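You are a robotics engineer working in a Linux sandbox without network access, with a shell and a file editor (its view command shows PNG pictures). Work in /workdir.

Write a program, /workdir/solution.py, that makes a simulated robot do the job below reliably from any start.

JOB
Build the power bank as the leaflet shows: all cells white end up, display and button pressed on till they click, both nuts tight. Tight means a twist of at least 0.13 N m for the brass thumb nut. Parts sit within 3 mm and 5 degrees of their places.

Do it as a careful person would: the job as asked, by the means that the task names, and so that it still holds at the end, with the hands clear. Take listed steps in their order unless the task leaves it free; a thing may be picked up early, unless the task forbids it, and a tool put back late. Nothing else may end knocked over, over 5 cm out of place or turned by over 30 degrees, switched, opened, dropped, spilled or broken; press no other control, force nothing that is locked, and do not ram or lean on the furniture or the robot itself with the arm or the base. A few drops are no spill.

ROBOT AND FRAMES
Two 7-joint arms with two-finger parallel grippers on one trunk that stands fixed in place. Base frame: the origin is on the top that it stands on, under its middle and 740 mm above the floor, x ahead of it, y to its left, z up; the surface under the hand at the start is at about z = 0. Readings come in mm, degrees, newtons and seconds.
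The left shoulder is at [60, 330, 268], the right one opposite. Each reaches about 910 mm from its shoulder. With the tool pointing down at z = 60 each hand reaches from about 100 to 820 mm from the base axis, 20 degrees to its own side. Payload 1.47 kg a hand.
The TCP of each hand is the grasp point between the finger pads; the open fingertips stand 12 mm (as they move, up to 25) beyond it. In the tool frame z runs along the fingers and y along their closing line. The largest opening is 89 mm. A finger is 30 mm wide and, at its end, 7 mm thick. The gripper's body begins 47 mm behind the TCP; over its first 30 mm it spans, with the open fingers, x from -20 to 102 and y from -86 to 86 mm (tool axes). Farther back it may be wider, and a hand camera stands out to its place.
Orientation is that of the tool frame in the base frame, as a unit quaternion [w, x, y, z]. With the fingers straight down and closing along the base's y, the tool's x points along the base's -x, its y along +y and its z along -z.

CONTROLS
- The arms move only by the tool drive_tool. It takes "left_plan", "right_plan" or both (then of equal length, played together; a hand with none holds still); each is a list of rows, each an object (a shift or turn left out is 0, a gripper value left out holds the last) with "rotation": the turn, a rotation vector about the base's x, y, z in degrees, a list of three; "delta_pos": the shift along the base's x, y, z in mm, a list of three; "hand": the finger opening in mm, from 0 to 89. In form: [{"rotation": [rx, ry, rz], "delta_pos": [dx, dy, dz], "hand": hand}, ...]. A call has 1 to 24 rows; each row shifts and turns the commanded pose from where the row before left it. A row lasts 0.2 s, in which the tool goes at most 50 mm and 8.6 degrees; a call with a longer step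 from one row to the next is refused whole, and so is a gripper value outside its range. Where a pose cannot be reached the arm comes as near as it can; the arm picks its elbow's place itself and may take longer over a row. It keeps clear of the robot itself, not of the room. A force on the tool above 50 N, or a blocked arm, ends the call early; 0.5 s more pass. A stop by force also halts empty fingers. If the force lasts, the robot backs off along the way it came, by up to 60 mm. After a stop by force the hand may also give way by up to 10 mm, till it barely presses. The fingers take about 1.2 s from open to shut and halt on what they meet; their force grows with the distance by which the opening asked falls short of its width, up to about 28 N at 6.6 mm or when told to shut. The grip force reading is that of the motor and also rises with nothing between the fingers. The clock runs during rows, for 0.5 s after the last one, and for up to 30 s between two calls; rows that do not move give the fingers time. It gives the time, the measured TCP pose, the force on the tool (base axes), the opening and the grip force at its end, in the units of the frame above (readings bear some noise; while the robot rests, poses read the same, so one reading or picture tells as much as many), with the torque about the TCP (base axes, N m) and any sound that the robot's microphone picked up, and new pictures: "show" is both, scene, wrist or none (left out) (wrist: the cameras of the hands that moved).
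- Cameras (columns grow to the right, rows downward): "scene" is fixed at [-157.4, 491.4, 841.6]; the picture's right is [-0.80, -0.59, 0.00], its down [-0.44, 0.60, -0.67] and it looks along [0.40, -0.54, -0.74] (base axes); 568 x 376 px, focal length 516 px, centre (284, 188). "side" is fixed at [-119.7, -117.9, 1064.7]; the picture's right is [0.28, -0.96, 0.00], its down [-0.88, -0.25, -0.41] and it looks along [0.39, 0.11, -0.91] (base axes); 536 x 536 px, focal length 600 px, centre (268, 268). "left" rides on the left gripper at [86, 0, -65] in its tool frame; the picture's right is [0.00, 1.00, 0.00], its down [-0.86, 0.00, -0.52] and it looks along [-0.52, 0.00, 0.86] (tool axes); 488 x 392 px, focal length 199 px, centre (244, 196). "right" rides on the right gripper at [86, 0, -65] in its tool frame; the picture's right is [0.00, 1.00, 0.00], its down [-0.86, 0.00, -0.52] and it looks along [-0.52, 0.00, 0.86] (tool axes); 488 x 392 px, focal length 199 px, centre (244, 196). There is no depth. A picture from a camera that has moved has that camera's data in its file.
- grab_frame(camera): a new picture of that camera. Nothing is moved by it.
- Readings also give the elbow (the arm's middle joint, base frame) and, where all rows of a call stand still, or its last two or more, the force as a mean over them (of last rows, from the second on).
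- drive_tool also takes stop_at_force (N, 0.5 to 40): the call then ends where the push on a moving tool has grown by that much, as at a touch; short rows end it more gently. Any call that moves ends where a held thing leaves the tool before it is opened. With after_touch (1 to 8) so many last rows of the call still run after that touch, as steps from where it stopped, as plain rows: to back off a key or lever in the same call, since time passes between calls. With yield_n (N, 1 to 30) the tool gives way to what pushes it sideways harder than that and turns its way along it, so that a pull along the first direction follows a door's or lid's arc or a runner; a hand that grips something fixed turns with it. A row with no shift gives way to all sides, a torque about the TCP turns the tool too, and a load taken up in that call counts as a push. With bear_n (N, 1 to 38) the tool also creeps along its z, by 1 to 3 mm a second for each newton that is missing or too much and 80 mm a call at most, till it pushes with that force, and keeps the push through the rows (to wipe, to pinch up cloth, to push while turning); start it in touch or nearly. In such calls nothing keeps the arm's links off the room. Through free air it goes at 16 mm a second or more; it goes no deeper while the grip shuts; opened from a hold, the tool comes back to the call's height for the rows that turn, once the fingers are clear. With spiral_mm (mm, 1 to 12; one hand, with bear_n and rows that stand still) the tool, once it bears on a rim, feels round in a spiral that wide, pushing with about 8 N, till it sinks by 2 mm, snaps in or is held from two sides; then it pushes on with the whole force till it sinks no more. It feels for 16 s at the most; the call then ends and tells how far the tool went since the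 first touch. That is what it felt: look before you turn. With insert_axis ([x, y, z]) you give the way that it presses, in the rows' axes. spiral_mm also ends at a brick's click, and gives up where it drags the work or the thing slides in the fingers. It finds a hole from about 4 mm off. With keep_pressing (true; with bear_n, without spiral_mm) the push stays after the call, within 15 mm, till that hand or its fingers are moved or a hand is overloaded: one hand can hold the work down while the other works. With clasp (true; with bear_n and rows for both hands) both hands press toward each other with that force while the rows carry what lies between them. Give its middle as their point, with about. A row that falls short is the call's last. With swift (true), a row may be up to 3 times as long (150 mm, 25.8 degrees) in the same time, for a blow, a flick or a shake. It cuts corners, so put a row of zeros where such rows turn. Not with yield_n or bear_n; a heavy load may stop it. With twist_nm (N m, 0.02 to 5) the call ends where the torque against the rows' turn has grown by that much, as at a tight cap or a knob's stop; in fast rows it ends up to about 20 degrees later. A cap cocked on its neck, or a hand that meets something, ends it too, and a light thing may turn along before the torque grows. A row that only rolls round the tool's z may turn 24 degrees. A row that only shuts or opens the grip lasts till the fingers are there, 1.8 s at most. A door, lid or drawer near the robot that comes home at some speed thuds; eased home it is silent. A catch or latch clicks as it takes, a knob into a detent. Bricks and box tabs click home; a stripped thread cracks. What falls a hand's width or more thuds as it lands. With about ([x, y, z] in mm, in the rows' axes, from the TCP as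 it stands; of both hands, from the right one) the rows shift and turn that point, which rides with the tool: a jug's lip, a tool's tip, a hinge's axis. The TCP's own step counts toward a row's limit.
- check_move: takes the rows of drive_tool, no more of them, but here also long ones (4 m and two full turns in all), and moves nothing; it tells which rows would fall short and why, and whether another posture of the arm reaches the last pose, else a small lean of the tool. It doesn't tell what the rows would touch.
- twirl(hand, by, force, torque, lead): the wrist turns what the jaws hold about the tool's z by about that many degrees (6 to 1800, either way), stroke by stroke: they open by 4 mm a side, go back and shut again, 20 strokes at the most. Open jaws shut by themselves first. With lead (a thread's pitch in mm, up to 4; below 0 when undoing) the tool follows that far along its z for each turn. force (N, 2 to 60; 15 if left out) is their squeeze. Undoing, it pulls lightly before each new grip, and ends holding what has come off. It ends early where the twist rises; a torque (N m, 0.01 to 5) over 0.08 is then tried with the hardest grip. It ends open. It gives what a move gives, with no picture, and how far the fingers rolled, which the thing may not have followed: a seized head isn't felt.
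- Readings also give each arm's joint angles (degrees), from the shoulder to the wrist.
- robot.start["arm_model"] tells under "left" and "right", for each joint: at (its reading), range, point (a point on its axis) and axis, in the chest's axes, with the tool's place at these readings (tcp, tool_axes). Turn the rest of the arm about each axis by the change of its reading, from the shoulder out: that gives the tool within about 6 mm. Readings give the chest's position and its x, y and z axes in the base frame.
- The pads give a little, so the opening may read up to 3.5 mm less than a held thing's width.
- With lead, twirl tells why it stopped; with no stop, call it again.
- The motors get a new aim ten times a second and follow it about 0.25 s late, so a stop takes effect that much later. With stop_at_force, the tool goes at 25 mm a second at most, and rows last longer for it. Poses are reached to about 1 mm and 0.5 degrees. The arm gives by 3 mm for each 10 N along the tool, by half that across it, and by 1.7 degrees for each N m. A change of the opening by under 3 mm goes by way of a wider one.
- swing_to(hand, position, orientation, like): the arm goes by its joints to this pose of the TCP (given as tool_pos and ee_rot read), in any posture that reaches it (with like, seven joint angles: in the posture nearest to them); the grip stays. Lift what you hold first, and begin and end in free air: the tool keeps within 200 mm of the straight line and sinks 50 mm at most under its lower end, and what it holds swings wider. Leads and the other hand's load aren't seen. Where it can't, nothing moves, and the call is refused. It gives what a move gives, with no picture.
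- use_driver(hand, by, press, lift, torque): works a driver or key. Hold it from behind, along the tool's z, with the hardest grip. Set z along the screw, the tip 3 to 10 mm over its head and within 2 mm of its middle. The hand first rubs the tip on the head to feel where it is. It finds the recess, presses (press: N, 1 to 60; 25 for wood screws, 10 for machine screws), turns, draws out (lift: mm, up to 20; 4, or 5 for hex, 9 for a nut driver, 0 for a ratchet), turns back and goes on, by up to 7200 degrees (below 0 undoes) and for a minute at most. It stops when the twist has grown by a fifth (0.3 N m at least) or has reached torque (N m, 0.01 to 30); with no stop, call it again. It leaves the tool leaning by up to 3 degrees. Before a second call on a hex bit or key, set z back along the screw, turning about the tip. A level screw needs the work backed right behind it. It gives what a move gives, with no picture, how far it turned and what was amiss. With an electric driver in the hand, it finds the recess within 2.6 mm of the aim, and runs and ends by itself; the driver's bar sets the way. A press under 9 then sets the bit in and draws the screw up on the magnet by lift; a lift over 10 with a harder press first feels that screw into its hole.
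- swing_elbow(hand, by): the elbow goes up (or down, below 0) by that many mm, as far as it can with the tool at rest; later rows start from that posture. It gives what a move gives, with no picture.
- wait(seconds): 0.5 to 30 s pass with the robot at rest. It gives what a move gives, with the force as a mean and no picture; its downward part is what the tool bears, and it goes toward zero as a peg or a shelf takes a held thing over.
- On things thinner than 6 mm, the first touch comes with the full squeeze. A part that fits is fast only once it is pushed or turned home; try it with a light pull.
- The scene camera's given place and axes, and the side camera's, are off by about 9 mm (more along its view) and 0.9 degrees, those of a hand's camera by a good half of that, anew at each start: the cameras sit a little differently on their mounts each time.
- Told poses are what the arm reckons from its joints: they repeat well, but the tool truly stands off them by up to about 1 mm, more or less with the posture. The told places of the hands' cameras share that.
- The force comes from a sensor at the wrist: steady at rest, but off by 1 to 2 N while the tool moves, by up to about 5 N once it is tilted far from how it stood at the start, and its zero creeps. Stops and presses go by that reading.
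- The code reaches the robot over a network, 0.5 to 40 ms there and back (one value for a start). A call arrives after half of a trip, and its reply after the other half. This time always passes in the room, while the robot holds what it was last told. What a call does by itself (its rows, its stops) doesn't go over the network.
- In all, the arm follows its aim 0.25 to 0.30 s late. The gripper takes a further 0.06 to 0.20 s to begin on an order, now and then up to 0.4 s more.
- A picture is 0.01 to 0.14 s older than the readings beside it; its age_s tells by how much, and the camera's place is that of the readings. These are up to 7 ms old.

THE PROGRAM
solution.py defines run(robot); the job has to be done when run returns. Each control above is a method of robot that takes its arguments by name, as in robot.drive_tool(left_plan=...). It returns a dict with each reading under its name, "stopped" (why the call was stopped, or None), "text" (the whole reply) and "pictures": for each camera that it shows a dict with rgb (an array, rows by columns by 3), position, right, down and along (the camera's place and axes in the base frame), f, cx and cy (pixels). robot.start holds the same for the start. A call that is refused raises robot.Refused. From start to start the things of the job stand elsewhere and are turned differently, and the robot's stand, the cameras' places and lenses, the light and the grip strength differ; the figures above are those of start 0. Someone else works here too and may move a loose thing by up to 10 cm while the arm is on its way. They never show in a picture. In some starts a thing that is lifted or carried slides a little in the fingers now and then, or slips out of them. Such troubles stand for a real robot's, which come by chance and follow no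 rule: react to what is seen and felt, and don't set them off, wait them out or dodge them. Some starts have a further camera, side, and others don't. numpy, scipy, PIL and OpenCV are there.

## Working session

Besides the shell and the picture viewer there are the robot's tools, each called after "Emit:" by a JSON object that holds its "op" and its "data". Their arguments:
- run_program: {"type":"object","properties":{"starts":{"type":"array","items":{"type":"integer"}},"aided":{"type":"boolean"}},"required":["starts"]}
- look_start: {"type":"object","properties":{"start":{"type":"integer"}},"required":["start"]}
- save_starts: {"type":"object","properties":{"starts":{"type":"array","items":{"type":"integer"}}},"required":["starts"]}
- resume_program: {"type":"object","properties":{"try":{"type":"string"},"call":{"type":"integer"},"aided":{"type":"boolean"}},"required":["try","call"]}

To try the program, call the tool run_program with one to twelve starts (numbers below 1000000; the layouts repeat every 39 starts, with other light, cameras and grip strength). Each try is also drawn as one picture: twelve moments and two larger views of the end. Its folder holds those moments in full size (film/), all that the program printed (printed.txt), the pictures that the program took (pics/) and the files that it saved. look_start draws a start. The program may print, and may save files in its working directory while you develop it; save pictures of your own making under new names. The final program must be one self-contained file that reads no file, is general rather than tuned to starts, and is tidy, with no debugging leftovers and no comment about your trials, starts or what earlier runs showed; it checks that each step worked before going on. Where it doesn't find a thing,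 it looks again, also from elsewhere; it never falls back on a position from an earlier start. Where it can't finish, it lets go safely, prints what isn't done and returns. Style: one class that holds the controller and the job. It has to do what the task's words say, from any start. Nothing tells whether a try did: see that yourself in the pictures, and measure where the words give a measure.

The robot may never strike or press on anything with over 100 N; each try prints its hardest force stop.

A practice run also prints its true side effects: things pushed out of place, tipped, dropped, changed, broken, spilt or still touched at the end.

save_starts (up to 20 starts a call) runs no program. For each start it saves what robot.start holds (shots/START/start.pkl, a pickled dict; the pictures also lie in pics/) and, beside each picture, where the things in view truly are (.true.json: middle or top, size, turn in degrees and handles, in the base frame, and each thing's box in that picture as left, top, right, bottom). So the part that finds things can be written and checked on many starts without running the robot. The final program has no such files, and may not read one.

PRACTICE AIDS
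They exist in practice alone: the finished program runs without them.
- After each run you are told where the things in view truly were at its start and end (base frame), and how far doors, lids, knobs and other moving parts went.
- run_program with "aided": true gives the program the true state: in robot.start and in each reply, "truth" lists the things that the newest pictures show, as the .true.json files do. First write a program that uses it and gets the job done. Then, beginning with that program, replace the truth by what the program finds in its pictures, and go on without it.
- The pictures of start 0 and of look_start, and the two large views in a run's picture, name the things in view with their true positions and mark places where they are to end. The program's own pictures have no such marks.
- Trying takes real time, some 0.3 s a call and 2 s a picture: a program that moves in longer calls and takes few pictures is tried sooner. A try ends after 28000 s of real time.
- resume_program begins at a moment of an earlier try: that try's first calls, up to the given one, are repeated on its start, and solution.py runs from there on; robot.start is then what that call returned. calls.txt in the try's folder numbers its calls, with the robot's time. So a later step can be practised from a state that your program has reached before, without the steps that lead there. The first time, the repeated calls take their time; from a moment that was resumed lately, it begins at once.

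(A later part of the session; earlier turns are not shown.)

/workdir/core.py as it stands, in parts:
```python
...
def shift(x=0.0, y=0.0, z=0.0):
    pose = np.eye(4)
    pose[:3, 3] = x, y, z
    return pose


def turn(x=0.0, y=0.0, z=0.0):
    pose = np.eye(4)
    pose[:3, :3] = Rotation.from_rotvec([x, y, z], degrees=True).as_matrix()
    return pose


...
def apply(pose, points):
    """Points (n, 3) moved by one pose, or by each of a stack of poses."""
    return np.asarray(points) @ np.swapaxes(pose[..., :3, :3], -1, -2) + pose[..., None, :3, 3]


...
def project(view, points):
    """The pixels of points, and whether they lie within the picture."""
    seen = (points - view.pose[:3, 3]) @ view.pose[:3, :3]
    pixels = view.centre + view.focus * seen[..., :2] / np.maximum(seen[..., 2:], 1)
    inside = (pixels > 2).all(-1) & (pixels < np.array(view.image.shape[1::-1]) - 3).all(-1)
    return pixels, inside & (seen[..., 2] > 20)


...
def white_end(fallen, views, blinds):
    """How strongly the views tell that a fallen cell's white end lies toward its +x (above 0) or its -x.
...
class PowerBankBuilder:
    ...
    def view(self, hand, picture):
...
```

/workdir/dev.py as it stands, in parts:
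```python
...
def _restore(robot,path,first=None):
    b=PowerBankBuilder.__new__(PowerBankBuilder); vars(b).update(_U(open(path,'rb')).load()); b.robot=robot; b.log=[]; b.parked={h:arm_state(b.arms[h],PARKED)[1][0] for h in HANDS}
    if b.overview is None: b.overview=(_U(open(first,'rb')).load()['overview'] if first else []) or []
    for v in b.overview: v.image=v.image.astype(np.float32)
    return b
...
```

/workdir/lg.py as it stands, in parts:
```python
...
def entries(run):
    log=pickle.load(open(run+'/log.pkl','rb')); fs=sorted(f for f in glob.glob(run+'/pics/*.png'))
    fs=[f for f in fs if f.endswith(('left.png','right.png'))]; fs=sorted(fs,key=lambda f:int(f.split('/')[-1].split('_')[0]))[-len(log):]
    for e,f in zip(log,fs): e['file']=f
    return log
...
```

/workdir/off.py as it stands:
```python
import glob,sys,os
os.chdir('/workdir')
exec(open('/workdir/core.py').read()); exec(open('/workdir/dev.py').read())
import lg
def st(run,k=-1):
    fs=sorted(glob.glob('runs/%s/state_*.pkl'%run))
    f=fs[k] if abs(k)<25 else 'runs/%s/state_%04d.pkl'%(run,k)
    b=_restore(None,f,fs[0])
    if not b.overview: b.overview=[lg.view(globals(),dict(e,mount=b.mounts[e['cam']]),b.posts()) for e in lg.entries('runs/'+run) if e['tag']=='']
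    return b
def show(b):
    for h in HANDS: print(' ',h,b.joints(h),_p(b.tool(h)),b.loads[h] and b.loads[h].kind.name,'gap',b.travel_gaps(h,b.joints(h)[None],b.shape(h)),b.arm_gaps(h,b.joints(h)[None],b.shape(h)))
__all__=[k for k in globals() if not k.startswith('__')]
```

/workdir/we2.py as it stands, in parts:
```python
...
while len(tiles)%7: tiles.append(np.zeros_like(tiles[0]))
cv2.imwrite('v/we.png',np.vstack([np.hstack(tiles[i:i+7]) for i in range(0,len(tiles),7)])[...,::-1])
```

Emit:
{"op": "run_program", "data": {"starts": [392,395,396,398,399,400,401,403,404,405,407,409]}}

```text
start 392: the program ran to its end; ended at 1812 s after 925 calls; force stops 0; side effects: none; picture: runs/051_start392/film.png
truly, at the start (base frame, mm): power bank base middle [301.0, -395.0, 54.0], turned 19.0 degrees; green contact plate middle [255.0, -538.0, 11.0], turned -79.0 degrees; black cell holder middle [143.0, -530.0, 12.0], turned -62.0 degrees; purple cell middle [305.0, -83.0, 33.0], turned -90.0 degrees; purple cell middle [305.0, -133.0, 33.0], turned -43.0 degrees; purple cell middle [305.0, -183.0, 33.0], turned 4.0 degrees; purple cell middle [304.0, -266.0, 33.0], turned -47.0 degrees; purple cell middle [145.0, -84.0, 33.0], turned -100.0 degrees; purple cell middle [255.0, -133.0, 33.0], turned 145.0 degrees; purple cell middle [255.0, -183.0, 33.0], turned -168.0 degrees; purple cell middle [207.0, -403.0, 33.0], turned -104.0 degrees; orange cell cap middle [454.0, -513.0, 7.0], turned -91.0 degrees; white spacer middle [417.0, -647.0, 5.0], turned 146.0 degrees; white spacer middle [375.0, -299.0, 5.0], turned -175.0 degrees; blue control board middle [392.0, -38.0, 7.0], turned -9.0 degrees; silver case middle [465.0, -374.0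, 40.0], turned 154.0 degrees
truly, at the end (base frame, mm): power bank base middle [167.0, 27.0, 54.0], turned 86.0 degrees; green contact plate middle [167.0, 27.0, 5.0], turned 86.0 degrees; black cell holder middle [167.0, 27.0, 20.0], turned 86.0 degrees; purple cell middle [176.0, -6.0, 40.0], turned -93.0 degrees; purple cell middle [154.0, -4.0, 40.0], turned -86.0 degrees; purple cell middle [177.0, 15.0, 40.0], turned -9.0 degrees; purple cell middle [180.0, 57.0, 40.0], turned -72.0 degrees; purple cell middle [157.0, 38.0, 40.0], turned -62.0 degrees; purple cell middle [178.0, 36.0, 40.0], turned 118.0 degrees; purple cell middle [156.0, 17.0, 40.0], turned -138.0 degrees; purple cell middle [159.0, 59.0, 40.0], turned 42.0 degrees; orange cell cap middle [167.0, 27.0, 68.0], turned -94.0 degrees; white spacer middle [164.0, -20.0, 80.0], turned -17.0 degrees; white spacer middle [170.0, 75.0, 80.0], turned -147.0 degrees; blue control board middle [167.0, 27.0, 92.0], turned -94.0 degrees; silver case middle [168.0, 27.0, 52.0], turned -94.0 degrees
Trouble: the cell is not where it was.
Trouble: the cell is not where it was.
Trouble: the cell is not where it was.
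Trouble: stopped in row 8 (right hand): the held thing left the tool; the commanded pose is now the measured one.
The power bank is built.

start 395: the program ran to its end; ended at 1533 s after 808 calls; force stops 0; side effects: none; picture: runs/051_start395/film.png
truly, at the start (base frame, mm): power bank base middle [174.0, -24.0, 54.0], turned 170.0 degrees; green contact plate middle [171.0, -143.0, 8.0], turned -119.0 degrees; black cell holder middle [333.0, -146.0, 12.0], turned -64.0 degrees; purple cell middle [317.0, 315.0, 33.0], turned -166.0 degrees; purple cell middle [255.0, 217.0, 33.0], turned -43.0 degrees; purple cell middle [255.0, 168.0, 33.0], turned 4.0 degrees; purple cell middle [335.0, -24.0, 33.0], turned -143.0 degrees; purple cell middle [98.0, 127.0, 33.0], turned 57.0 degrees; purple cell middle [205.0, 217.0, 33.0], turned 145.0 degrees; purple cell middle [205.0, 168.0, 33.0], turned -168.0 degrees; purple cell middle [205.0, 117.0, 33.0], turned -121.0 degrees; orange cell cap middle [331.0, -353.0, 7.0], turned -153.0 degrees; white spacer middle [436.0, -153.0, 5.0], turned -25.0 degrees; white spacer middle [384.0, -60.0, 5.0], turned 11.0 degrees; blue control board middle [306.0, 187.0, 11.0], turned -92.0 degrees; silver case middle [411.0, 34.0, 40.0], turned 80.0 degrees
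truly, at the end (base frame, mm): power bank base middle [174.0, -24.0, 54.0], turned 166.0 degrees; green contact plate middle [174.0, -24.0, 5.0], turned -14.0 degrees; black cell holder middle [175.0, -24.0, 20.0], turned -15.0 degrees; purple cell middle [141.0, -27.0, 40.0], turned 70.0 degrees; purple cell middle [162.0, -32.0, 40.0], turned -21.0 degrees; purple cell middle [183.0, -37.0, 40.0], turned -28.0 degrees; purple cell middle [203.0, -43.0, 40.0], turned -166.0 degrees; purple cell middle [188.0, -17.0, 40.0], turned 25.0 degrees; purple cell middle [147.0, -7.0, 40.0], turned 175.0 degrees; purple cell middle [208.0, -22.0, 40.0], turned -171.0 degrees; purple cell middle [167.0, -12.0, 40.0], turned -102.0 degrees; orange cell cap middle [175.0, -25.0, 68.0], turned -14.0 degrees; white spacer middle [129.0, -13.0, 80.0], turned 37.0 degrees; white spacer middle [221.0, -36.0, 80.0], turned 42.0 degrees; blue control board middle [175.0, -24.0, 92.0], turned 166.0 degrees; silver case middle [175.0, -25.0, 52.0], turned -15.0 degrees
The power bank is built.

start 396: the program ran to its end; ended at 1890 s after 1020 calls; force stops 0; side effects: none; picture: runs/051_start396/film.png
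truly, at the start (base frame, mm): power bank base middle [102.0, -168.0, 54.0], turned 80.0 degrees; green contact plate middle [242.0, -380.0, 9.0], turned -76.0 degrees; black cell holder middle [158.0, -453.0, 12.0], turned 79.0 degrees; purple cell middle [305.0, 18.0, 33.0], turned -90.0 degrees; purple cell middle [305.0, -33.0, 33.0], turned -43.0 degrees; purple cell middle [305.0, -82.0, 33.0], turned 4.0 degrees; purple cell middle [313.0, -183.0, 33.0], turned 118.0 degrees; purple cell middle [385.0, 34.0, 33.0], turned -14.0 degrees; purple cell middle [255.0, -33.0, 33.0], turned 145.0 degrees; purple cell middle [255.0, -82.0, 33.0], turned -168.0 degrees; purple cell middle [255.0, -133.0, 33.0], turned -121.0 degrees; orange cell cap middle [385.0, -387.0, 7.0], turned 157.0 degrees; white spacer middle [499.0, -406.0, 5.0], turned 71.0 degrees; white spacer middle [208.0, -149.0, 5.0], turned 30.0 degrees; blue control board middle [385.0, -81.0, 15.0], turned -89.0 degrees; silver case middle [423.0, -217.0, 40.0], turned -178.0 degrees
truly, at the end (base frame, mm): power bank base middle [171.0, 71.0, 54.0], turned 41.0 degrees; green contact plate middle [171.0, 71.0, 5.0], turned 40.0 degrees; black cell holder middle [171.0, 72.0, 20.0], turned -139.0 degrees; purple cell middle [186.0, 71.0, 40.0], turned -68.0 degrees; purple cell middle [154.0, 44.0, 40.0], turned 52.0 degrees; purple cell middle [188.0, 101.0, 40.0], turned 29.0 degrees; purple cell middle [172.0, 87.0, 40.0], turned 141.0 degrees; purple cell middle [156.0, 73.0, 40.0], turned 18.0 degrees; purple cell middle [141.0, 60.0, 40.0], turned -94.0 degrees; purple cell middle [170.0, 57.0, 40.0], turned -108.0 degrees; purple cell middle [202.0, 85.0, 40.0], turned -134.0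 degrees; orange cell cap middle [171.0, 72.0, 68.0], turned -139.0 degrees; white spacer middle [207.0, 102.0, 80.0], turned 125.0 degrees; white spacer middle [135.0, 41.0, 80.0], turned -18.0 degrees; blue control board middle [171.0, 71.0, 92.0], turned 41.0 degrees; silver case middle [172.0, 72.0, 52.0], turned -139.0 degrees
Trouble: stopped in row 8 (right hand): the held thing left the tool; the commanded pose is now the measured one.
Trouble: the cell is not where it was.
Trouble: the cell is not where it was.
Trouble: the cell is not where it was.
Trouble: the button is not where it was.
The power bank is built.

start 398: the program ran to its end; ended at 1564 s after 857 calls; force stops 0; side effects: none; picture: runs/051_start398/film.png
truly, at the start (base frame, mm): power bank base middle [333.0, 23.0, 54.0], turned 11.0 degrees; green contact plate middle [155.0, -177.0, 3.0], turned -100.0 degrees; black cell holder middle [206.0, -368.0, 12.0], turned -101.0 degrees; purple cell middle [305.0, 217.0, 33.0], turned -90.0 degrees; purple cell middle [305.0, 167.0, 33.0], turned -43.0 degrees; purple cell middle [305.0, 117.0, 33.0], turned 4.0 degrees; purple cell middle [371.0, -174.0, 33.0], turned 11.0 degrees; purple cell middle [157.0, 163.0, 33.0], turned 34.0 degrees; purple cell middle [255.0, 167.0, 33.0], turned 145.0 degrees; purple cell middle [255.0, 117.0, 33.0], turned -168.0 degrees; purple cell middle [162.0, -90.0, 33.0], turned -11.0 degrees; orange cell cap middle [390.0, -285.0, 7.0], turned 90.0 degrees; white spacer middle [490.0, -308.0, 5.0], turned 23.0 degrees; white spacer middle [333.0, -306.0, 5.0], turned 14.0 degrees; blue control board middle [371.0, 172.0, 14.0], turned -73.0 degrees; silver case middle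 [474.0, -30.0, 40.0], turned -83.0 degrees
truly, at the end (base frame, mm): power bank base middle [334.0, 19.0, 54.0], turned 5.0 degrees; green contact plate middle [334.0, 19.0, 5.0], turned -175.0 degrees; black cell holder middle [335.0, 19.0, 20.0], turned -176.0 degrees; purple cell middle [346.0, 9.0, 40.0], turned -104.0 degrees; purple cell middle [367.0, 11.0, 40.0], turned -78.0 degrees; purple cell middle [304.0, 6.0, 40.0], turned -13.0 degrees; purple cell middle [345.0, 30.0, 40.0], turned 56.0 degrees; purple cell middle [365.0, 32.0, 40.0], turned 0.0 degrees; purple cell middle [325.0, 7.0, 40.0], turned 125.0 degrees; purple cell middle [323.0, 28.0, 40.0], turned -134.0 degrees; purple cell middle [303.0, 27.0, 40.0], turned -19.0 degrees; orange cell cap middle [334.0, 19.0, 68.0], turned -176.0 degrees; white spacer middle [287.0, 15.0, 80.0], turned 121.0 degrees; blue control board middle [334.0, 19.0, 92.0], turned 4.0 degrees; silver case middle [335.0, 19.0, 52.0], turned 4.0 degrees; grey top plate middle [335.0, 19.0, 96.0], turned 5.0 degrees
Trouble: the spacer is not where it was.
The power bank is built.

start 399: the program ran to its end; ended at 1670 s after 916 calls; force stops 0; side effects: none; picture: runs/051_start399/film.png
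truly, at the start (base frame, mm): power bank base middle [329.0, -81.0, 54.0], turned -93.0 degrees; green contact plate middle [241.0, -223.0, 10.0], turned -79.0 degrees; black cell holder middle [210.0, -384.0, 12.0], turned -90.0 degrees; purple cell middle [305.0, 218.0, 33.0], turned -90.0 degrees; purple cell middle [305.0, 167.0, 33.0], turned -43.0 degrees; purple cell middle [305.0, 118.0, 33.0], turned 4.0 degrees; purple cell middle [394.0, -117.0, 33.0], turned -166.0 degrees; purple cell middle [126.0, 261.0, 33.0], turned -174.0 degrees; purple cell middle [255.0, 167.0, 33.0], turned 145.0 degrees; purple cell middle [255.0, 118.0, 33.0], turned -168.0 degrees; purple cell middle [237.0, -33.0, 33.0], turned 99.0 degrees; orange cell cap middle [116.0, -157.0, 7.0], turned -33.0 degrees; white spacer middle [358.0, 13.0, 5.0], turned -86.0 degrees; white spacer middle [288.0, -413.0, 5.0], turned 129.0 degrees; blue control board middle [385.0, 192.0, 13.0], turned -102.0 degrees; silver case middle [139.0, -26.0, 40.0], turned 94.0 degrees
truly, at the end (base frame, mm): power bank base middle [324.0, -82.0, 54.0], turned -93.0 degrees; green contact plate middle [324.0, -82.0, 5.0], turned -93.0 degrees; black cell holder middle [324.0, -82.0, 20.0], turned -93.0 degrees; purple cell middle [337.0, -51.0, 40.0], turned -99.0 degrees; purple cell middle [315.0, -71.0, 40.0], turned -101.0 degrees; purple cell middle [334.0, -93.0, 40.0], turned 21.0 degrees; purple cell middle [333.0, -114.0, 40.0], turned -156.0 degrees; purple cell middle [313.0, -91.0, 40.0], turned -169.0 degrees; purple cell middle [312.0, -112.0, 40.0], turned 158.0 degrees; purple cell middle [316.0, -50.0, 40.0], turned -173.0 degrees; purple cell middle [335.0, -72.0, 40.0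], turned 138.0 degrees; orange cell cap middle [324.0, -82.0, 68.0], turned 87.0 degrees; white spacer middle [327.0, -35.0, 80.0], turned -135.0 degrees; white spacer middle [321.0, -130.0, 80.0], turned 105.0 degrees; blue control board middle [324.0, -82.0, 92.0], turned -94.0 degrees; silver case middle [324.0, -82.0, 52.0], turned 87.0 degrees
Trouble: the grip on the thumb nut failed.
Trouble: the thumb nut is not where it was.
The power bank is built.

start 400: the program ran to its end; ended at 1868 s after 1033 calls; force stops 0; side effects: none; picture: runs/051_start400/film.png
truly, at the start (base frame, mm): power bank base middle [307.0, -73.0, 54.0], turned 115.0 degrees; green contact plate middle [198.0, -143.0, 11.0], turned -67.0 degrees; black cell holder middle [545.0, -290.0, 12.0], turned 15.0 degrees; purple cell middle [255.0, 267.0, 33.0], turned -90.0 degrees; purple cell middle [301.0, 232.0, 33.0], turned 148.0 degrees; purple cell middle [255.0, 167.0, 33.0], turned 4.0 degrees; purple cell middle [405.0, 70.0, 33.0], turned -61.0 degrees; purple cell middle [239.0, 333.0, 33.0], turned 157.0 degrees; purple cell middle [205.0, 217.0, 33.0], turned 145.0 degrees; purple cell middle [205.0, 167.0, 33.0], turned -168.0 degrees; purple cell middle [193.0, 88.0, 33.0], turned -35.0 degrees; orange cell cap middle [180.0, 3.0, 7.0], turned -169.0 degrees; white spacer middle [78.0, -101.0, 5.0], turned 7.0 degrees; white spacer middle [252.0, -257.0, 5.0], turned 91.0 degrees; blue control board middle [311.0, 74.0, 16.0], turned -90.0 degrees; silver case middle [423.0, -57.0, 40.0], turned -77.0 degrees
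truly, at the end (base frame, mm): power bank base middle [307.0, -75.0, 54.0], turned 112.0 degrees; green contact plate middle [308.0, -75.0, 5.0], turned -68.0 degrees; black cell holder middle [308.0, -75.0, 20.0], turned 112.0 degrees; purple cell middle [302.0, -89.0, 40.0], turned -2.0 degrees; purple cell middle [306.0, -42.0, 40.0], turned 112.0 degrees; purple cell middle [322.0, -81.0, 40.0], turned -42.0 degrees; purple cell middle [314.0, -61.0, 40.0], turned -54.0 degrees; purple cell middle [309.0, -109.0, 40.0], turned -164.0 degrees; purple cell middle [295.0, -69.0, 40.0], turned 119.0 degrees; purple cell middle [287.0, -50.0, 40.0], turned 147.0 degrees; purple cell middle [330.0, -101.0, 40.0], turned -63.0 degrees; orange cell cap middle [308.0, -75.0, 68.0], turned -68.0 degrees; white spacer middle [325.0, -119.0, 80.0], turned 61.0 degrees; white spacer middle [290.0, -31.0, 80.0], turned 144.0 degrees; blue control board middle [307.0, -76.0, 92.0], turned -68.0 degrees; silver case middle [308.0, -76.0, 52.0], turned -68.0 degrees
Trouble: stopped in row 8 (right hand): the held thing left the tool; the commanded pose is now the measured one.
Trouble: stopped in row 8 (right hand): the held thing left the tool; the commanded pose is now the measured one.
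Trouble: stopped in row 8 (left hand): the held thing left the tool; the commanded pose is now the measured one.
The power bank is built.

start 401: the program ran to its end; ended at 1532 s after 832 calls; force stops 0; side effects: none; picture: runs/051_start401/film.png
truly, at the start (base frame, mm): power bank base middle [181.0, 13.0, 54.0], turned -171.0 degrees; green contact plate middle [197.0, -111.0, 3.0], turned -85.0 degrees; black cell holder middle [419.0, -252.0, 12.0], turned -166.0 degrees; purple cell middle [305.0, 217.0, 33.0], turned -90.0 degrees; purple cell middle [305.0, 167.0, 33.0], turned -43.0 degrees; purple cell middle [337.0, 110.0, 33.0], turned 13.0 degrees; purple cell middle [313.0, -170.0, 33.0], turned 113.0 degrees; purple cell middle [292.0, 255.0, 33.0], turned 84.0 degrees; purple cell middle [255.0, 167.0, 33.0], turned 145.0 degrees; purple cell middle [255.0, 117.0, 33.0], turned -168.0 degrees; purple cell middle [280.0, -11.0, 33.0], turned 96.0 degrees; orange cell cap middle [584.0, -335.0, 7.0], turned -37.0 degrees; white spacer middle [253.0, -70.0, 5.0], turned -12.0 degrees; white spacer middle [270.0, -137.0, 5.0], turned -68.0 degrees; blue control board middle [388.0, 130.0, 15.0], turned -92.0 degrees; silver case middle [368.0, -11.0, 40.0], turned -55.0 degrees
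truly, at the end (base frame, mm): power bank base middle [178.0, 15.0, 54.0], turned -180.0 degrees; green contact plate middle [179.0, 15.0, 5.0], turned 0.0 degrees; black cell holder middle [178.0, 15.0, 20.0], turned -179.0 degrees; purple cell middle [189.0, 26.0, 40.0], turned -49.0 degrees; purple cell middle [210.0, 26.0, 40.0], turned -73.0 degrees; purple cell middle [168.0, 5.0, 40.0], turned 13.0 degrees; purple cell middle [209.0, 5.0, 40.0], turned 166.0 degrees; purple cell middle [167.0, 26.0, 40.0], turned 39.0 degrees; purple cell middle [189.0, 5.0, 40.0], turned 145.0 degrees; purple cell middle [147.0, 26.0, 40.0], turned 156.0 degrees; purple cell middle [147.0, 5.0, 40.0], turned 114.0 degrees; orange cell cap middle [178.0, 15.0, 68.0], turned 1.0 degrees; white spacer middle [226.0, 16.0, 80.0], turned -40.0 degrees; white spacer middle [131.0, 15.0, 80.0], turned -129.0 degrees; blue control board middle [179.0, 15.0, 92.0], turned -180.0 degrees; silver case middle [179.0, 15.0, 52.0], turned 1.0 degrees
Trouble: the cell is not where it was.
The power bank is built.

start 403: the program ran to its end; ended at 1684 s after 955 calls; force stops 0; side effects: none; picture: runs/051_start403/film.png
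truly, at the start (base frame, mm): power bank base middle [228.0, -87.0, 54.0], turned -169.0 degrees; green contact plate middle [231.0, -243.0, 7.0], turned -85.0 degrees; black cell holder middle [80.0, -140.0, 12.0], turned -117.0 degrees; purple cell middle [305.0, 218.0, 33.0], turned -90.0 degrees; purple cell middle [305.0, 167.0, 33.0], turned -43.0 degrees; purple cell middle [305.0, 118.0, 33.0], turned 4.0 degrees; purple cell middle [401.0, -100.0, 33.0], turned 114.0 degrees; purple cell middle [246.0, 280.0, 33.0], turned 15.0 degrees; purple cell middle [255.0, 167.0, 33.0], turned 145.0 degrees; purple cell middle [255.0, 118.0, 33.0], turned -168.0 degrees; purple cell middle [255.0, 67.0, 33.0], turned -121.0 degrees; orange cell cap middle [405.0, -248.0, 7.0], turned -38.0 degrees; white spacer middle [309.0, -299.0, 5.0], turned 126.0 degrees; white spacer middle [225.0, -325.0, 5.0], turned -2.0 degrees; blue control board middle [367.0, 177.0, 13.0], turned -98.0 degrees; silver case middle [452.0, 1.0, 40.0], turned 61.0 degrees
truly, at the end (base frame, mm): power bank base middle [228.0, -86.0, 54.0], turned -169.0 degrees; green contact plate middle [228.0, -85.0, 5.0], turned -169.0 degrees; black cell holder middle [228.0, -86.0, 20.0], turned -169.0 degrees; purple cell middle [215.0, -77.0, 40.0], turned -58.0 degrees; purple cell middle [236.0, -73.0, 40.0], turned -90.0 degrees; purple cell middle [257.0, -69.0, 40.0], turned -28.0 degrees; purple cell middle [240.0, -94.0, 40.0], turned 124.0 degrees; purple cell middle [194.0, -81.0, 40.0], turned 58.0 degrees; purple cell middle [261.0, -89.0, 40.0], turned 85.0 degrees; purple cell middle [220.0, -98.0, 40.0], turned -180.0 degrees; purple cell middle [199.0, -102.0, 40.0], turned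 -144.0 degrees; orange cell cap middle [228.0, -86.0, 68.0], turned 11.0 degrees; white spacer middle [274.0, -76.0, 80.0], turned 152.0 degrees; white spacer middle [181.0, -95.0, 80.0], turned -66.0 degrees; blue control board middle [227.0, -85.0, 92.0], turned -169.0 degrees; silver case middle [228.0, -86.0, 52.0], turned 11.0 degrees
Trouble: stopped in row 8 (left hand): the held thing left the tool; the commanded pose is now the measured one.
Trouble: something is in the way of the fingers.
Trouble: the cell cap is not where it was.
Trouble: stopped in row 8 (left hand): the held thing left the tool; the commanded pose is now the measured one.
The power bank is built.

start 404: the program ran to its end; ended at 1759 s after 948 calls; force stops 0; side effects: none; picture: runs/051_start404/film.png
truly, at the start (base frame, mm): power bank base middle [174.0, -208.0, 54.0], turned 93.0 degrees; green contact plate middle [286.0, -207.0, 8.0], turned -66.0 degrees; black cell holder middle [157.0, -43.0, 12.0], turned 132.0 degrees; purple cell middle [344.0, 254.0, 33.0], turned -89.0 degrees; purple cell middle [305.0, 167.0, 33.0], turned -43.0 degrees; purple cell middle [305.0, 118.0, 33.0], turned 4.0 degrees; purple cell middle [374.0, 65.0, 33.0], turned 173.0 degrees; purple cell middle [202.0, 316.0, 33.0], turned -32.0 degrees; purple cell middle [255.0, 167.0, 33.0], turned 145.0 degrees; purple cell middle [255.0, 118.0, 33.0], turned -168.0 degrees; purple cell middle [253.0, -56.0, 33.0], turned 161.0 degrees; orange cell cap middle [442.0, -117.0, 7.0], turned 0.0 degrees; white spacer middle [466.0, -185.0, 5.0], turned 82.0 degrees; white spacer middle [457.0, -227.0, 5.0], turned 166.0 degrees; blue control board middle [112.0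, 118.0, 7.0], turned 60.0 degrees; silver case middle [452.0, -39.0, 40.0], turned 165.0 degrees
truly, at the end (base frame, mm): power bank base middle [323.0, -52.0, 54.0], turned 92.0 degrees; green contact plate middle [324.0, -51.0, 5.0], turned -88.0 degrees; black cell holder middle [324.0, -51.0, 20.0], turned 92.0 degrees; purple cell middle [334.0, -41.0, 40.0], turned -131.0 degrees; purple cell middle [314.0, -83.0, 40.0], turned -33.0 degrees; purple cell middle [314.0, -62.0, 40.0], turned 15.0 degrees; purple cell middle [335.0, -61.0, 40.0], turned -175.0 degrees; purple cell middle [335.0, -83.0, 40.0], turned -61.0 degrees; purple cell middle [333.0, -19.0, 40.0], turned 159.0 degrees; purple cell middle [313.0, -41.0, 40.0], turned 170.0 degrees; purple cell middle [312.0, -20.0, 40.0], turned 177.0 degrees; orange cell cap middle [324.0, -51.0, 68.0], turned 92.0 degrees; white spacer middle [325.0, -99.0, 80.0], turned 147.0 degrees; white spacer middle [322.0, -4.0, 80.0], turned -117.0 degrees; blue control board middle [324.0, -51.0, 92.0], turned 92.0 degrees; silver case middle [324.0, -51.0, 52.0], turned 92.0 degrees
Trouble: the case is not where it was.
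Trouble: the cell is not where it was.
The power bank is built.

start 405: the program ran to its end; ended at 1503 s after 839 calls; force stops 0; side effects: none; picture: runs/051_start405/film.png
truly, at the start (base frame, mm): power bank base middle [278.0, -39.0, 54.0], turned -4.0 degrees; green contact plate middle [147.0, -148.0, 3.0], turned -89.0 degrees; black cell holder middle [238.0, -337.0, 12.0], turned 160.0 degrees; purple cell middle [305.0, 217.0, 33.0], turned -90.0 degrees; purple cell middle [305.0, 167.0, 33.0], turned -43.0 degrees; purple cell middle [305.0, 117.0, 33.0], turned 4.0 degrees; purple cell middle [342.0, 108.0, 33.0], turned 15.0 degrees; purple cell middle [163.0, 208.0, 33.0], turned -159.0 degrees; purple cell middle [255.0, 167.0, 33.0], turned 145.0 degrees; purple cell middle [255.0, 117.0, 33.0], turned -168.0 degrees; purple cell middle [125.0, 27.0, 33.0], turned -149.0 degrees; orange cell cap middle [370.0, -354.0, 7.0], turned 82.0 degrees; white spacer middle [405.0, 21.0, 5.0], turned 163.0 degrees; white spacer middle [386.0, -19.0, 5.0], turned -130.0 degrees; blue control board middle [386.0, 218.0, 12.0], turned 82.0 degrees; silver case middle [468.0, -163.0, 40.0], turned 76.0 degrees
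truly, at the end (base frame, mm): power bank base middle [279.0, -39.0, 54.0], turned -8.0 degrees; green contact plate middle [279.0, -38.0, 5.0], turned -8.0 degrees; black cell holder middle [279.0, -39.0, 20.0], turned 172.0 degrees; purple cell middle [249.0, -24.0, 40.0], turned -45.0 degrees; purple cell middle [288.0, -51.0, 40.0], turned -92.0 degrees; purple cell middle [271.0, -27.0, 40.0], turned 9.0 degrees; purple cell middle [292.0, -31.0, 40.0], turned 24.0 degrees; purple cell middle [309.0, -54.0, 40.0], turned -157.0 degrees; purple cell middle [267.0, -48.0, 40.0], turned 157.0 degrees; purple cell middle [312.0, -33.0, 40.0], turned 172.0 degrees; purple cell middle [247.0, -45.0, 40.0], turned -177.0 degrees; orange cell cap middle [279.0, -39.0, 68.0], turned 172.0 degrees; white spacer middle [232.0, -32.0, 80.0], turned 125.0 degrees; white spacer middle [326.0, -45.0, 80.0], turned -138.0 degrees; blue control board middle [279.0, -38.0, 92.0], turned -8.0 degrees; silver case middle [280.0, -39.0, 52.0], turned 172.0 degrees
Trouble: the button is not where it was.
The power bank is built.

start 407: the program ran to its end; ended at 1663 s after 907 calls; force stops 0; side effects: none; picture: runs/051_start407/film.png
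truly, at the start (base frame, mm): power bank base middle [220.0, -10.0, 54.0], turned -160.0 degrees; green contact plate middle [164.0, -169.0, 3.0], turned -90.0 degrees; black cell holder middle [55.0, -147.0, 12.0], turned 146.0 degrees; purple cell middle [215.0, 326.0, 33.0], turned -136.0 degrees; purple cell middle [255.0, 217.0, 33.0], turned -43.0 degrees; purple cell middle [255.0, 167.0, 33.0], turned 4.0 degrees; purple cell middle [243.0, 83.0, 33.0], turned -72.0 degrees; purple cell middle [163.0, 205.0, 33.0], turned 13.0 degrees; purple cell middle [205.0, 217.0, 33.0], turned 145.0 degrees; purple cell middle [205.0, 167.0, 33.0], turned -168.0 degrees; purple cell middle [205.0, 117.0, 33.0], turned -121.0 degrees; orange cell cap middle [404.0, -172.0, 7.0], turned -70.0 degrees; white spacer middle [320.0, -156.0, 5.0], turned -168.0 degrees; white spacer middle [336.0, -291.0, 5.0], turned -106.0 degrees; blue control board middle [338.0, 151.0, 14.0], turned 118.0 degrees; silver case middle [379.0, -5.0, 40.0], turned -36.0 degrees
truly, at the end (base frame, mm): power bank base middle [219.0, -10.0, 54.0], turned -165.0 degrees; green contact plate middle [219.0, -10.0, 5.0], turned -165.0 degrees; black cell holder middle [220.0, -10.0, 20.0], turned -165.0 degrees; purple cell middle [212.0, -22.0, 40.0], turned -164.0 degrees; purple cell middle [206.0, -2.0, 40.0], turned -84.0 degrees; purple cell middle [248.0, 9.0, 40.0], turned 47.0 degrees; purple cell middle [192.0, -28.0, 40.0], turned -88.0 degrees; purple cell middle [186.0, -7.0, 40.0], turned -33.0 degrees; purple cell middle [253.0, -11.0, 40.0], turned 130.0 degrees; purple cell middle [232.0, -17.0, 40.0], turned -178.0 degrees; purple cell middle [227.0, 3.0, 40.0], turned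 -107.0 degrees; orange cell cap middle [219.0, -10.0, 68.0], turned -165.0 degrees; white spacer middle [173.0, -22.0, 80.0], turned 149.0 degrees; white spacer middle [265.0, 2.0, 80.0], turned -30.0 degrees; blue control board middle [220.0, -10.0, 92.0], turned 15.0 degrees; silver case middle [220.0, -10.0, 52.0], turned 15.0 degrees
Trouble: the cell holder is not where it was.
Trouble: the cell is not where it was.
The power bank is built.

start 409: the program ran to its end; ended at 1768 s after 962 calls; force stops 0; side effects: none; picture: runs/051_start409/film.png
truly, at the start (base frame, mm): power bank base middle [173.0, -352.0, 54.0], turned 102.0 degrees; green contact plate middle [294.0, -416.0, 7.0], turned -57.0 degrees; black cell holder middle [133.0, -488.0, 12.0], turned 153.0 degrees; purple cell middle [305.0, 17.0, 33.0], turned -90.0 degrees; purple cell middle [305.0, -33.0, 33.0], turned -43.0 degrees; purple cell middle [305.0, -83.0, 33.0], turned 4.0 degrees; purple cell middle [450.0, -145.0, 33.0], turned -125.0 degrees; purple cell middle [131.0, 42.0, 33.0], turned -167.0 degrees; purple cell middle [255.0, -33.0, 33.0], turned 145.0 degrees; purple cell middle [255.0, -83.0, 33.0], turned -168.0 degrees; purple cell middle [255.0, -133.0, 33.0], turned -121.0 degrees; orange cell cap middle [307.0, -570.0, 7.0], turned 74.0 degrees; white spacer middle [281.0, -295.0, 5.0], turned -107.0 degrees; white spacer middle [402.0, -514.0, 5.0], turned 114.0 degrees; blue control board middle [388.0, -69.0, 15.0], turned -92.0 degrees; silver case middle [462.0, -273.0, 40.0], turned 130.0 degrees
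truly, at the end (base frame, mm): power bank base middle [337.0, -179.0, 54.0], turned -1.0 degrees; green contact plate middle [336.0, -179.0, 5.0], turned -1.0 degrees; black cell holder middle [337.0, -179.0, 20.0], turned 179.0 degrees; purple cell middle [327.0, -168.0, 40.0], turned 179.0 degrees; purple cell middle [368.0, -169.0, 40.0], turned -132.0 degrees; purple cell middle [326.0, -189.0, 40.0], turned -12.0 degrees; purple cell middle [305.0, -189.0, 40.0], turned -171.0 degrees; purple cell middle [369.0, -191.0, 40.0], turned 82.0 degrees; purple cell middle [347.0, -168.0, 40.0], turned 57.0 degrees; purple cell middle [306.0, -168.0, 40.0], turned 135.0 degrees; purple cell middle [348.0, -190.0, 40.0], turned 177.0 degrees; orange cell cap middle [337.0, -179.0, 68.0], turned 179.0 degrees; white spacer middle [290.0, -179.0, 80.0], turned -123.0 degrees; white spacer middle [384.0, -180.0, 80.0], turned 83.0 degrees; blue control board middle [337.0, -179.0, 92.0], turned 179.0 degrees; silver case middle [338.0, -180.0, 52.0], turned 179.0 degrees
Trouble: something is in the way of the fingers.
Trouble: the cell is not where it was.
Trouble: the power bank is not where it was.
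The power bank is built.
```

```bash
cd /workdir && export OMP_NUM_THREADS=1 && cat > ver.py <<'E'
# for each run: the view after the last cell, after the display, and the last view of the nuts
from off import *
from off import _print
import re
rows=[]
for run in sys.argv[2:]:
    es=lg.entries(run); fs=sorted(glob.glob(run+'/state_*.pkl')); tiles=[]
    for tag,z in (('cell',73),('display',95),('nut',102)):
        e=[e for e in es if e['tag']==tag][-1]
        b=_restore(None,[f for f in fs if int(f[-8:-4])>=e['n']][0] if any(int(f[-8:-4])>=e['n'] for f in fs) else fs[-1])
        v=lg.view(globals(),e,[]); P=b.built[0].pose
        x,y=np.meshgrid(np.arange(-66,66,0.5),np.arange(36,-36,-0.5))
        px,_=project(v,apply(P,np.stack([x,y,z+0*x],-1)))
        im=cv2.remap(v.rgb,px.astype(np.float32),None,cv2.INTER_CUBIC); im=(255*(im/255.)**0.75).astype(np.uint8)
        cv2.putText(im,run[-3:],(2,12),0,0.45,(255,255,0)); tiles.append(im)
    rows.append(np.hstack(tiles))
if len(rows)%2: rows.append(rows[0]*0)
h=len(rows)//2
cv2.imwrite(sys.argv[1],np.hstack([np.vstack(rows[:h]),np.vstack(rows[h:])])[...,::-1])
E
python3 ver.py v/ver051.png runs/051_start*; for r in runs/051_start*; do echo $r $(grep -c "snap" $r/trace.txt) $(grep -h "^  tight\|^  nut\| tight " $r/trace.txt | sed 's/.*\(tight\|nut\) /\1 /' | tr '\n' ' ') $(grep -c "torque grew" $r/trace.txt) $(tail -1 $r/trace.txt); done
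```

```text
runs/051_start392 2 tight 98.91 tight 104.64 tight 104.24 tight 103.74 nut 99.42 nut 99.27 6 end 925 1811.9 cpu 163
runs/051_start395 2 tight 97.81 tight 98.93 nut 100.53 tight 100.03 nut 100.71 tight 100.51 4 end 808 1532.6 cpu 177
runs/051_start396 2 tight 98.33 tight 102.34 nut 100.33 tight 100.43 nut 100.31 4 end 1020 1889.8 cpu 196
runs/051_start398 2 tight 99.28 tight 97.95 nut 100.24 nut 99.34 4 end 857 1563.8 cpu 145
runs/051_start399 2 tight 98.0 tight 99.18 nut 100.31 nut 100.66 tight 100.16 4 end 916 1670.0 cpu 161
runs/051_start400 2 tight 101.03 tight 97.26 nut 100.03 nut 99.45 4 end 1033 1867.5 cpu 218
runs/051_start401 2 tight 97.53 tight 99.82 nut 100.14 nut 100.16 4 end 832 1531.5 cpu 136
runs/051_start403 2 tight 98.7 tight 96.93 nut 99.43 nut 99.51 4 end 955 1684.4 cpu 143
runs/051_start404 2 tight 97.71 tight 99.18 nut 99.99 nut 99.43 tight 99.43 4 end 948 1758.9 cpu 206
runs/051_start405 2 tight 99.6 tight 99.6 nut 99.76 nut 99.97 tight 99.77 4 end 839 1502.9 cpu 111
runs/051_start407 2 tight 98.71 tight 97.03 nut 99.69 tight 99.39 nut 99.86 tight 99.36 4 end 907 1663.0 cpu 141
runs/051_start409 2 tight 101.51 tight 99.2 nut 99.53 nut 99.61 4 end 962 1768.0 cpu 160
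```

View /workdir/v/ver051.png

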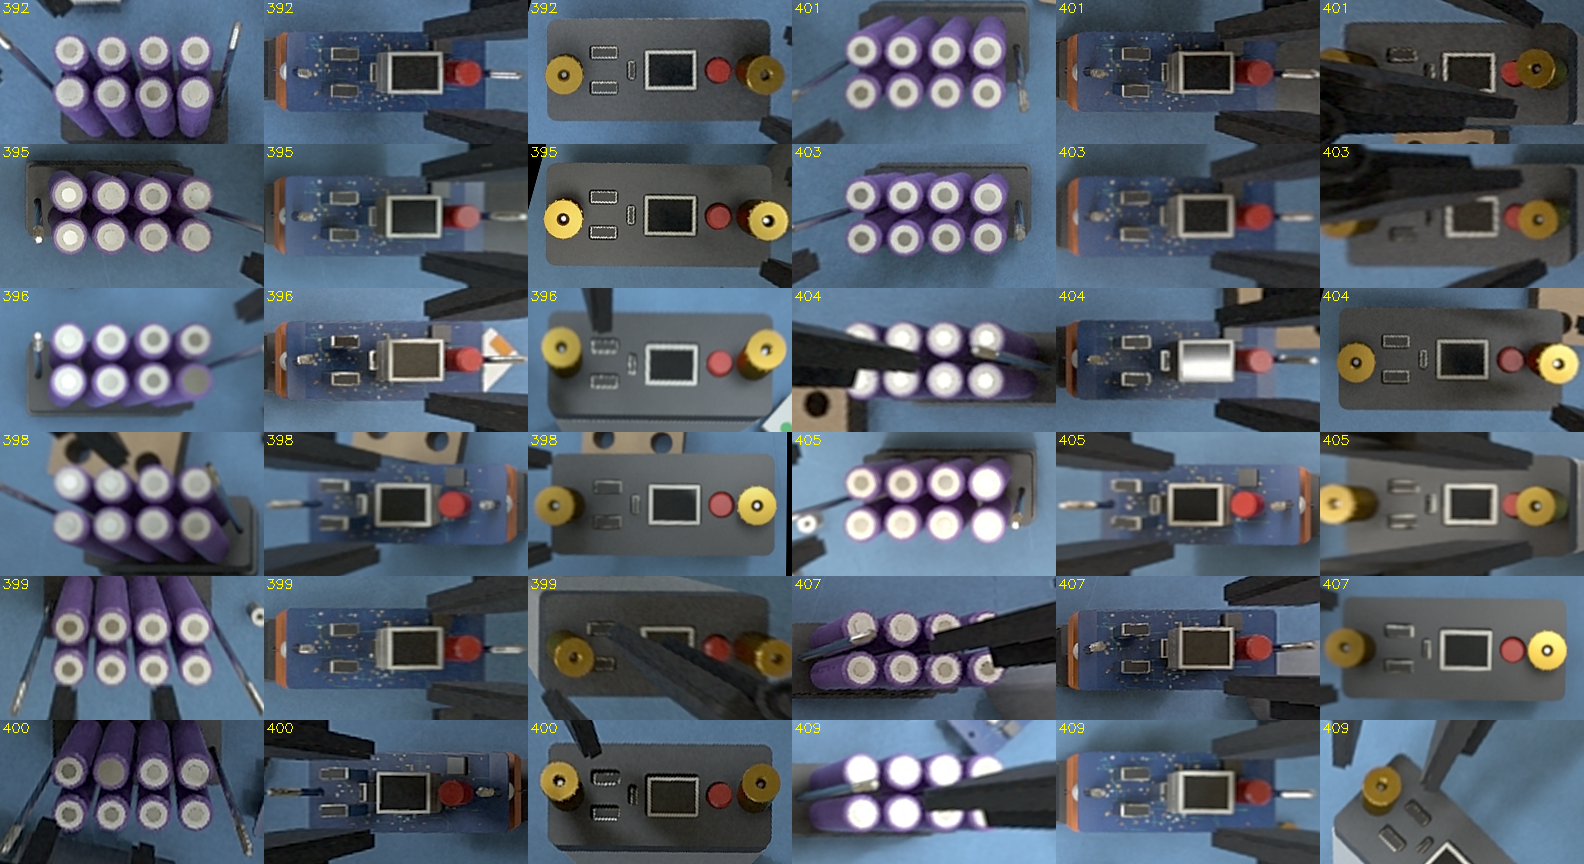

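```bash
cd /workdir && for n in 396 400; do echo == $n; awk '/^--- cell [0-9]/{p=1} /^--- cell cap/{p=0} p' runs/051_start$n/trace.txt | grep -v "assembly\|lower\|checkpoint\|OFF\|^  load\|eased\|  down" | cut -c1-150 | grep -n "" | grep -i -A7 "trouble\|fallen\|search" | head -70; done
```

```text
== 396
7:!! Trouble: stopped in row 8 (right hand): the held thing left the tool; the commanded pose is now the measured one.
8:  search cell [  95.9 -192.2  415.9  127.8]
9:  found fallen cell (255.4 14.4 20.9 y85.1 t3.7) 0.40 0.80
10:  white end -1.18
11:  plan cell right 0.98 27.2 0.0 18.2 None
12:  refit cell (306.0 16.6 -0.0 y3.7 t0.0) [0.59 -0.51 0.00|0.00 0.00 0.00] 0.48/46
13:  refit cell (305.4 16.6 -0.1 y3.7 t0.0) [-0.60 0.10 -0.05|0.00 0.00 0.00] 0.47/119
14:  grip -0.24 17.9 [ 0.1 -0.1 -0.4]
15:  seated cell (186.2 71.6 9.5 y105.0 t0.0) [-0.03 -0.34 1.46|-0.03 0.01 0.00] 0.51/59
16:--- cell 254 444.5 cpu 78
--
44:  search cell [ 153.33 -344.48  473.33  -24.48]
45:  found cell (313.9 -184.1 0.1 y0.0 t0.0) 0.45 0.99
46:!! Trouble: the cell is not where it was.
47:  plan cell right 4.74 27.2 0.0 18.2 None
48:  refit cell (314.2 -184.5 0.1 y0.0 t0.0) [0.30 -0.38 -0.04|0.00 0.00 0.00] 0.31/60
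49:  search cell [ 153.91 -344.09  473.91  -24.09]
50:  found cell (313.7 -184.3 -0.1 y0.0 t0.0) 0.42 1.00
51:!! Trouble: the cell is not where it was.
52:  plan cell right 4.88 27.2 0.0 18.2 None
53:  refit cell (314.0 -183.9 -0.1 y-0.0 t0.0) [0.31 0.34 -0.02|0.00 0.00 -0.00] 0.38/60
54:  refit cell (313.5 -183.1 0.1 y-0.0 t0.0) [-0.44 0.86 0.17|0.00 0.00 -0.00] 0.47/152
55:  grip 1.03 17.9 [ 0.2  0.  -0.2]
56:  seated cell (171.3 87.0 8.8 y135.2 t0.0) [0.02 -0.39 0.76|0.04 0.01 -0.00] 0.53/57
57:--- cell 448 724.8 cpu 105
58:  plan cell right 9.43 27.2 35.0 18.2 [300. 100.]
--
61:  search cell [  95.49 -291.34  415.49   28.66]
62:  found cell (255.9 -133.2 -0.1 y0.0 t0.0) 0.38 0.99
63:!! Trouble: the cell is not where it was.
64:  plan cell right 5.41 27.2 0.0 18.2 None
65:  refit cell (255.8 -132.9 -0.1 y0.0 t0.0) [-0.11 0.38 0.01|0.00 0.00 -0.00] 0.51/47
66:  refit cell (255.6 -132.8 -0.1 y-0.0 t0.0) [-0.22 0.09 -0.01|0.00 0.00 -0.00] 0.56/119
67:  grip 0.34 17.9 [ 0.4  0.1 -0.6]
68:  slid? 0.48 0.6 [-2.39 0.25 -0.37|-0.10 1.64 -0.00]
69:  seated cell (201.1 86.5 7.8 y-120.9 t0.1) [-0.26 0.25 -0.20|-0.02 -0.08 -0.00] 0.63/39
70:--- cell 500 823.1 cpu 144
71:  plan fallen cell left 10.84 27.2 45.0 18.2 [470.  40.]
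72:  refit cell (253.7 9.8 21.2 y-94.4 t3.7) [4.82 -1.31 -0.00|0.00 0.00 0.46] 0.65/52
73:  refit cell (253.8 13.1 21.5 y-94.9 t5.4) [-3.28 -0.09 0.46|0.00 -1.77 -0.45] 0.62/123
74:  grip 0.65 17.9 [-0.3 -0.3  0. ]
75:  slid? 0.39 0.51 [2.65 0.62 -2.19|-0.39 4.87 0.00]
76:  refit cell (471.9 36.0 0.3 y-90.0 t0.0) [3.97 1.89 0.33|0.00 0.00 -0.00] 0.66/97
77:  plan cell right 5.33 27.2 0.0 18.2 None
78:  refit cell (472.6 37.0 0.3 y-90.0 t0.0) [-0.94 0.71 -0.02|0.00 0.00 -0.00] 0.39/60
== 400
44:!! Trouble: stopped in row 8 (right hand): the held thing left the tool; the commanded pose is now the measured one.
45:  search cell [ 93.9 107.5 413.9 427.5]
46:  found fallen cell (253.6 231.0 16.0 y90.4 t0.0) 0.61 0.85
47:  white end 0.31
48:  white end 0.43
49:  white end 0.32
50:  white end 0.24
51:  white end 0.28
52:  white end 0.13
53:  white end 0.44
--
61:  plan fallen cell left 23.11 27.2 45.0 18.2 [240. -80.]
62:  refit cell (254.0 230.8 16.0 y90.1 t0.0) [-0.20 -0.38 0.00|0.00 0.00 -0.34] 0.44/45
63:  refit cell (253.5 229.8 16.0 y90.7 t0.0) [-0.95 0.51 0.00|0.00 0.00 0.64] 0.58/117
64:  grip 1.16 17.9 [ 0.8  0.4 -0.2]
65:  refit cell (461.2 79.8 -0.0 y45.0 t0.0) [0.71 -0.92 -0.00|0.00 0.00 0.00] 0.76/95
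66:  plan cell left 4.57 27.2 0.0 18.2 None
67:  refit cell (460.7 79.5 -0.0 y45.0 t0.0) [-0.57 0.11 -0.01|0.00 0.00 -0.00] 0.60/57
68:  refit cell (460.9 79.6 0.0 y45.0 t0.0) [0.22 -0.11 0.04|0.00 0.00 -0.00] 0.69/146
```

```bash
cd /workdir && export OMP_NUM_THREADS=1 && grep -n "white end" runs/051_start400/trace.txt | tr '\n' ' '; grep -h "^--- cell [0-9]\|STOP.*left the" runs/051_start396/trace.txt runs/051_start400/trace.txt | cut -c1-40 | tr '\n' ' '; cat > we5.py <<'E'
from off import *
from off import _print,_p
CASES=(('051_start396',shift(254,13,21)@turn(z=85.1)@turn(y=-4),190,235),('051_start400',shift(253.6,230.5,16)@turn(z=90.4),380,470))
tiles=[]
for run,pose,a,z in CASES:
    for e in lg.entries('runs/'+run):
        if a<=e['n']<=z:
            v=lg.view(globals(),e,[])
            px,ins=project(v,apply(pose,[(0,0,9),(32.5,0,9),(-32.5,0,9)]))
            if not ins.all(): continue
            c=px[0].round().astype(int); half=28; sc=4
            im=cv2.warpAffine(v.rgb,np.array([[sc,0,sc*(half-c[0])],[0,sc,sc*(half-c[1])]],float),(2*half*sc,)*2,flags=cv2.INTER_CUBIC)
            cv2.circle(im,tuple(((px[1]-c+half)*sc).round().astype(int).tolist()),1,(0,255,0),-1)
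            cv2.putText(im,'%s %d %.2f'%(run[-3:],e['n'],white_end(SimpleNamespace(pose=pose),[v],[])),(2,14),0,0.5,(255,255,0))
            tiles.append(im)
tiles=tiles[:28]
while len(tiles)%7: tiles.append(np.zeros_like(tiles[0]))
cv2.imwrite('v/we.png',np.vstack([np.hstack(tiles[i:i+7]) for i in range(0,len(tiles),7)])[...,::-1])
E
python3 we5.py
```

```text
205:  white end 0.31 206:  white end 0.43 207:  white end 0.32 208:  white end 0.24 209:  white end 0.28 211:  white end 0.13 212:  white end 0.44 213:  white end 0.59 --- cell 193 354.0 cpu 67   STOP 209 drive_tool stopped in row 8 ( --- cell 254 444.5 cpu 78 --- cell 286 489.1 cpu 82 --- cell 322 538.0 cpu 85 --- cell 356 586.0 cpu 90 --- cell 389 633.0 cpu 95 --- cell 448 724.8 cpu 105 --- cell 500 823.1 cpu 144   STOP 158 drive_tool stopped in row 8 ( --- cell 222 399.5 cpu 72 --- cell 255 446.8 cpu 78 --- cell 287 491.5 cpu 83 --- cell 319 534.1 cpu 87 --- cell 352 578.6 cpu 91 --- cell 387 627.5 cpu 97 --- cell 420 673.8 cpu 103   STOP 436 drive_tool stopped in row 8 ( --- cell 503 821.5 cpu 156   STOP 877 drive_tool stopped in row 8 ( 
```

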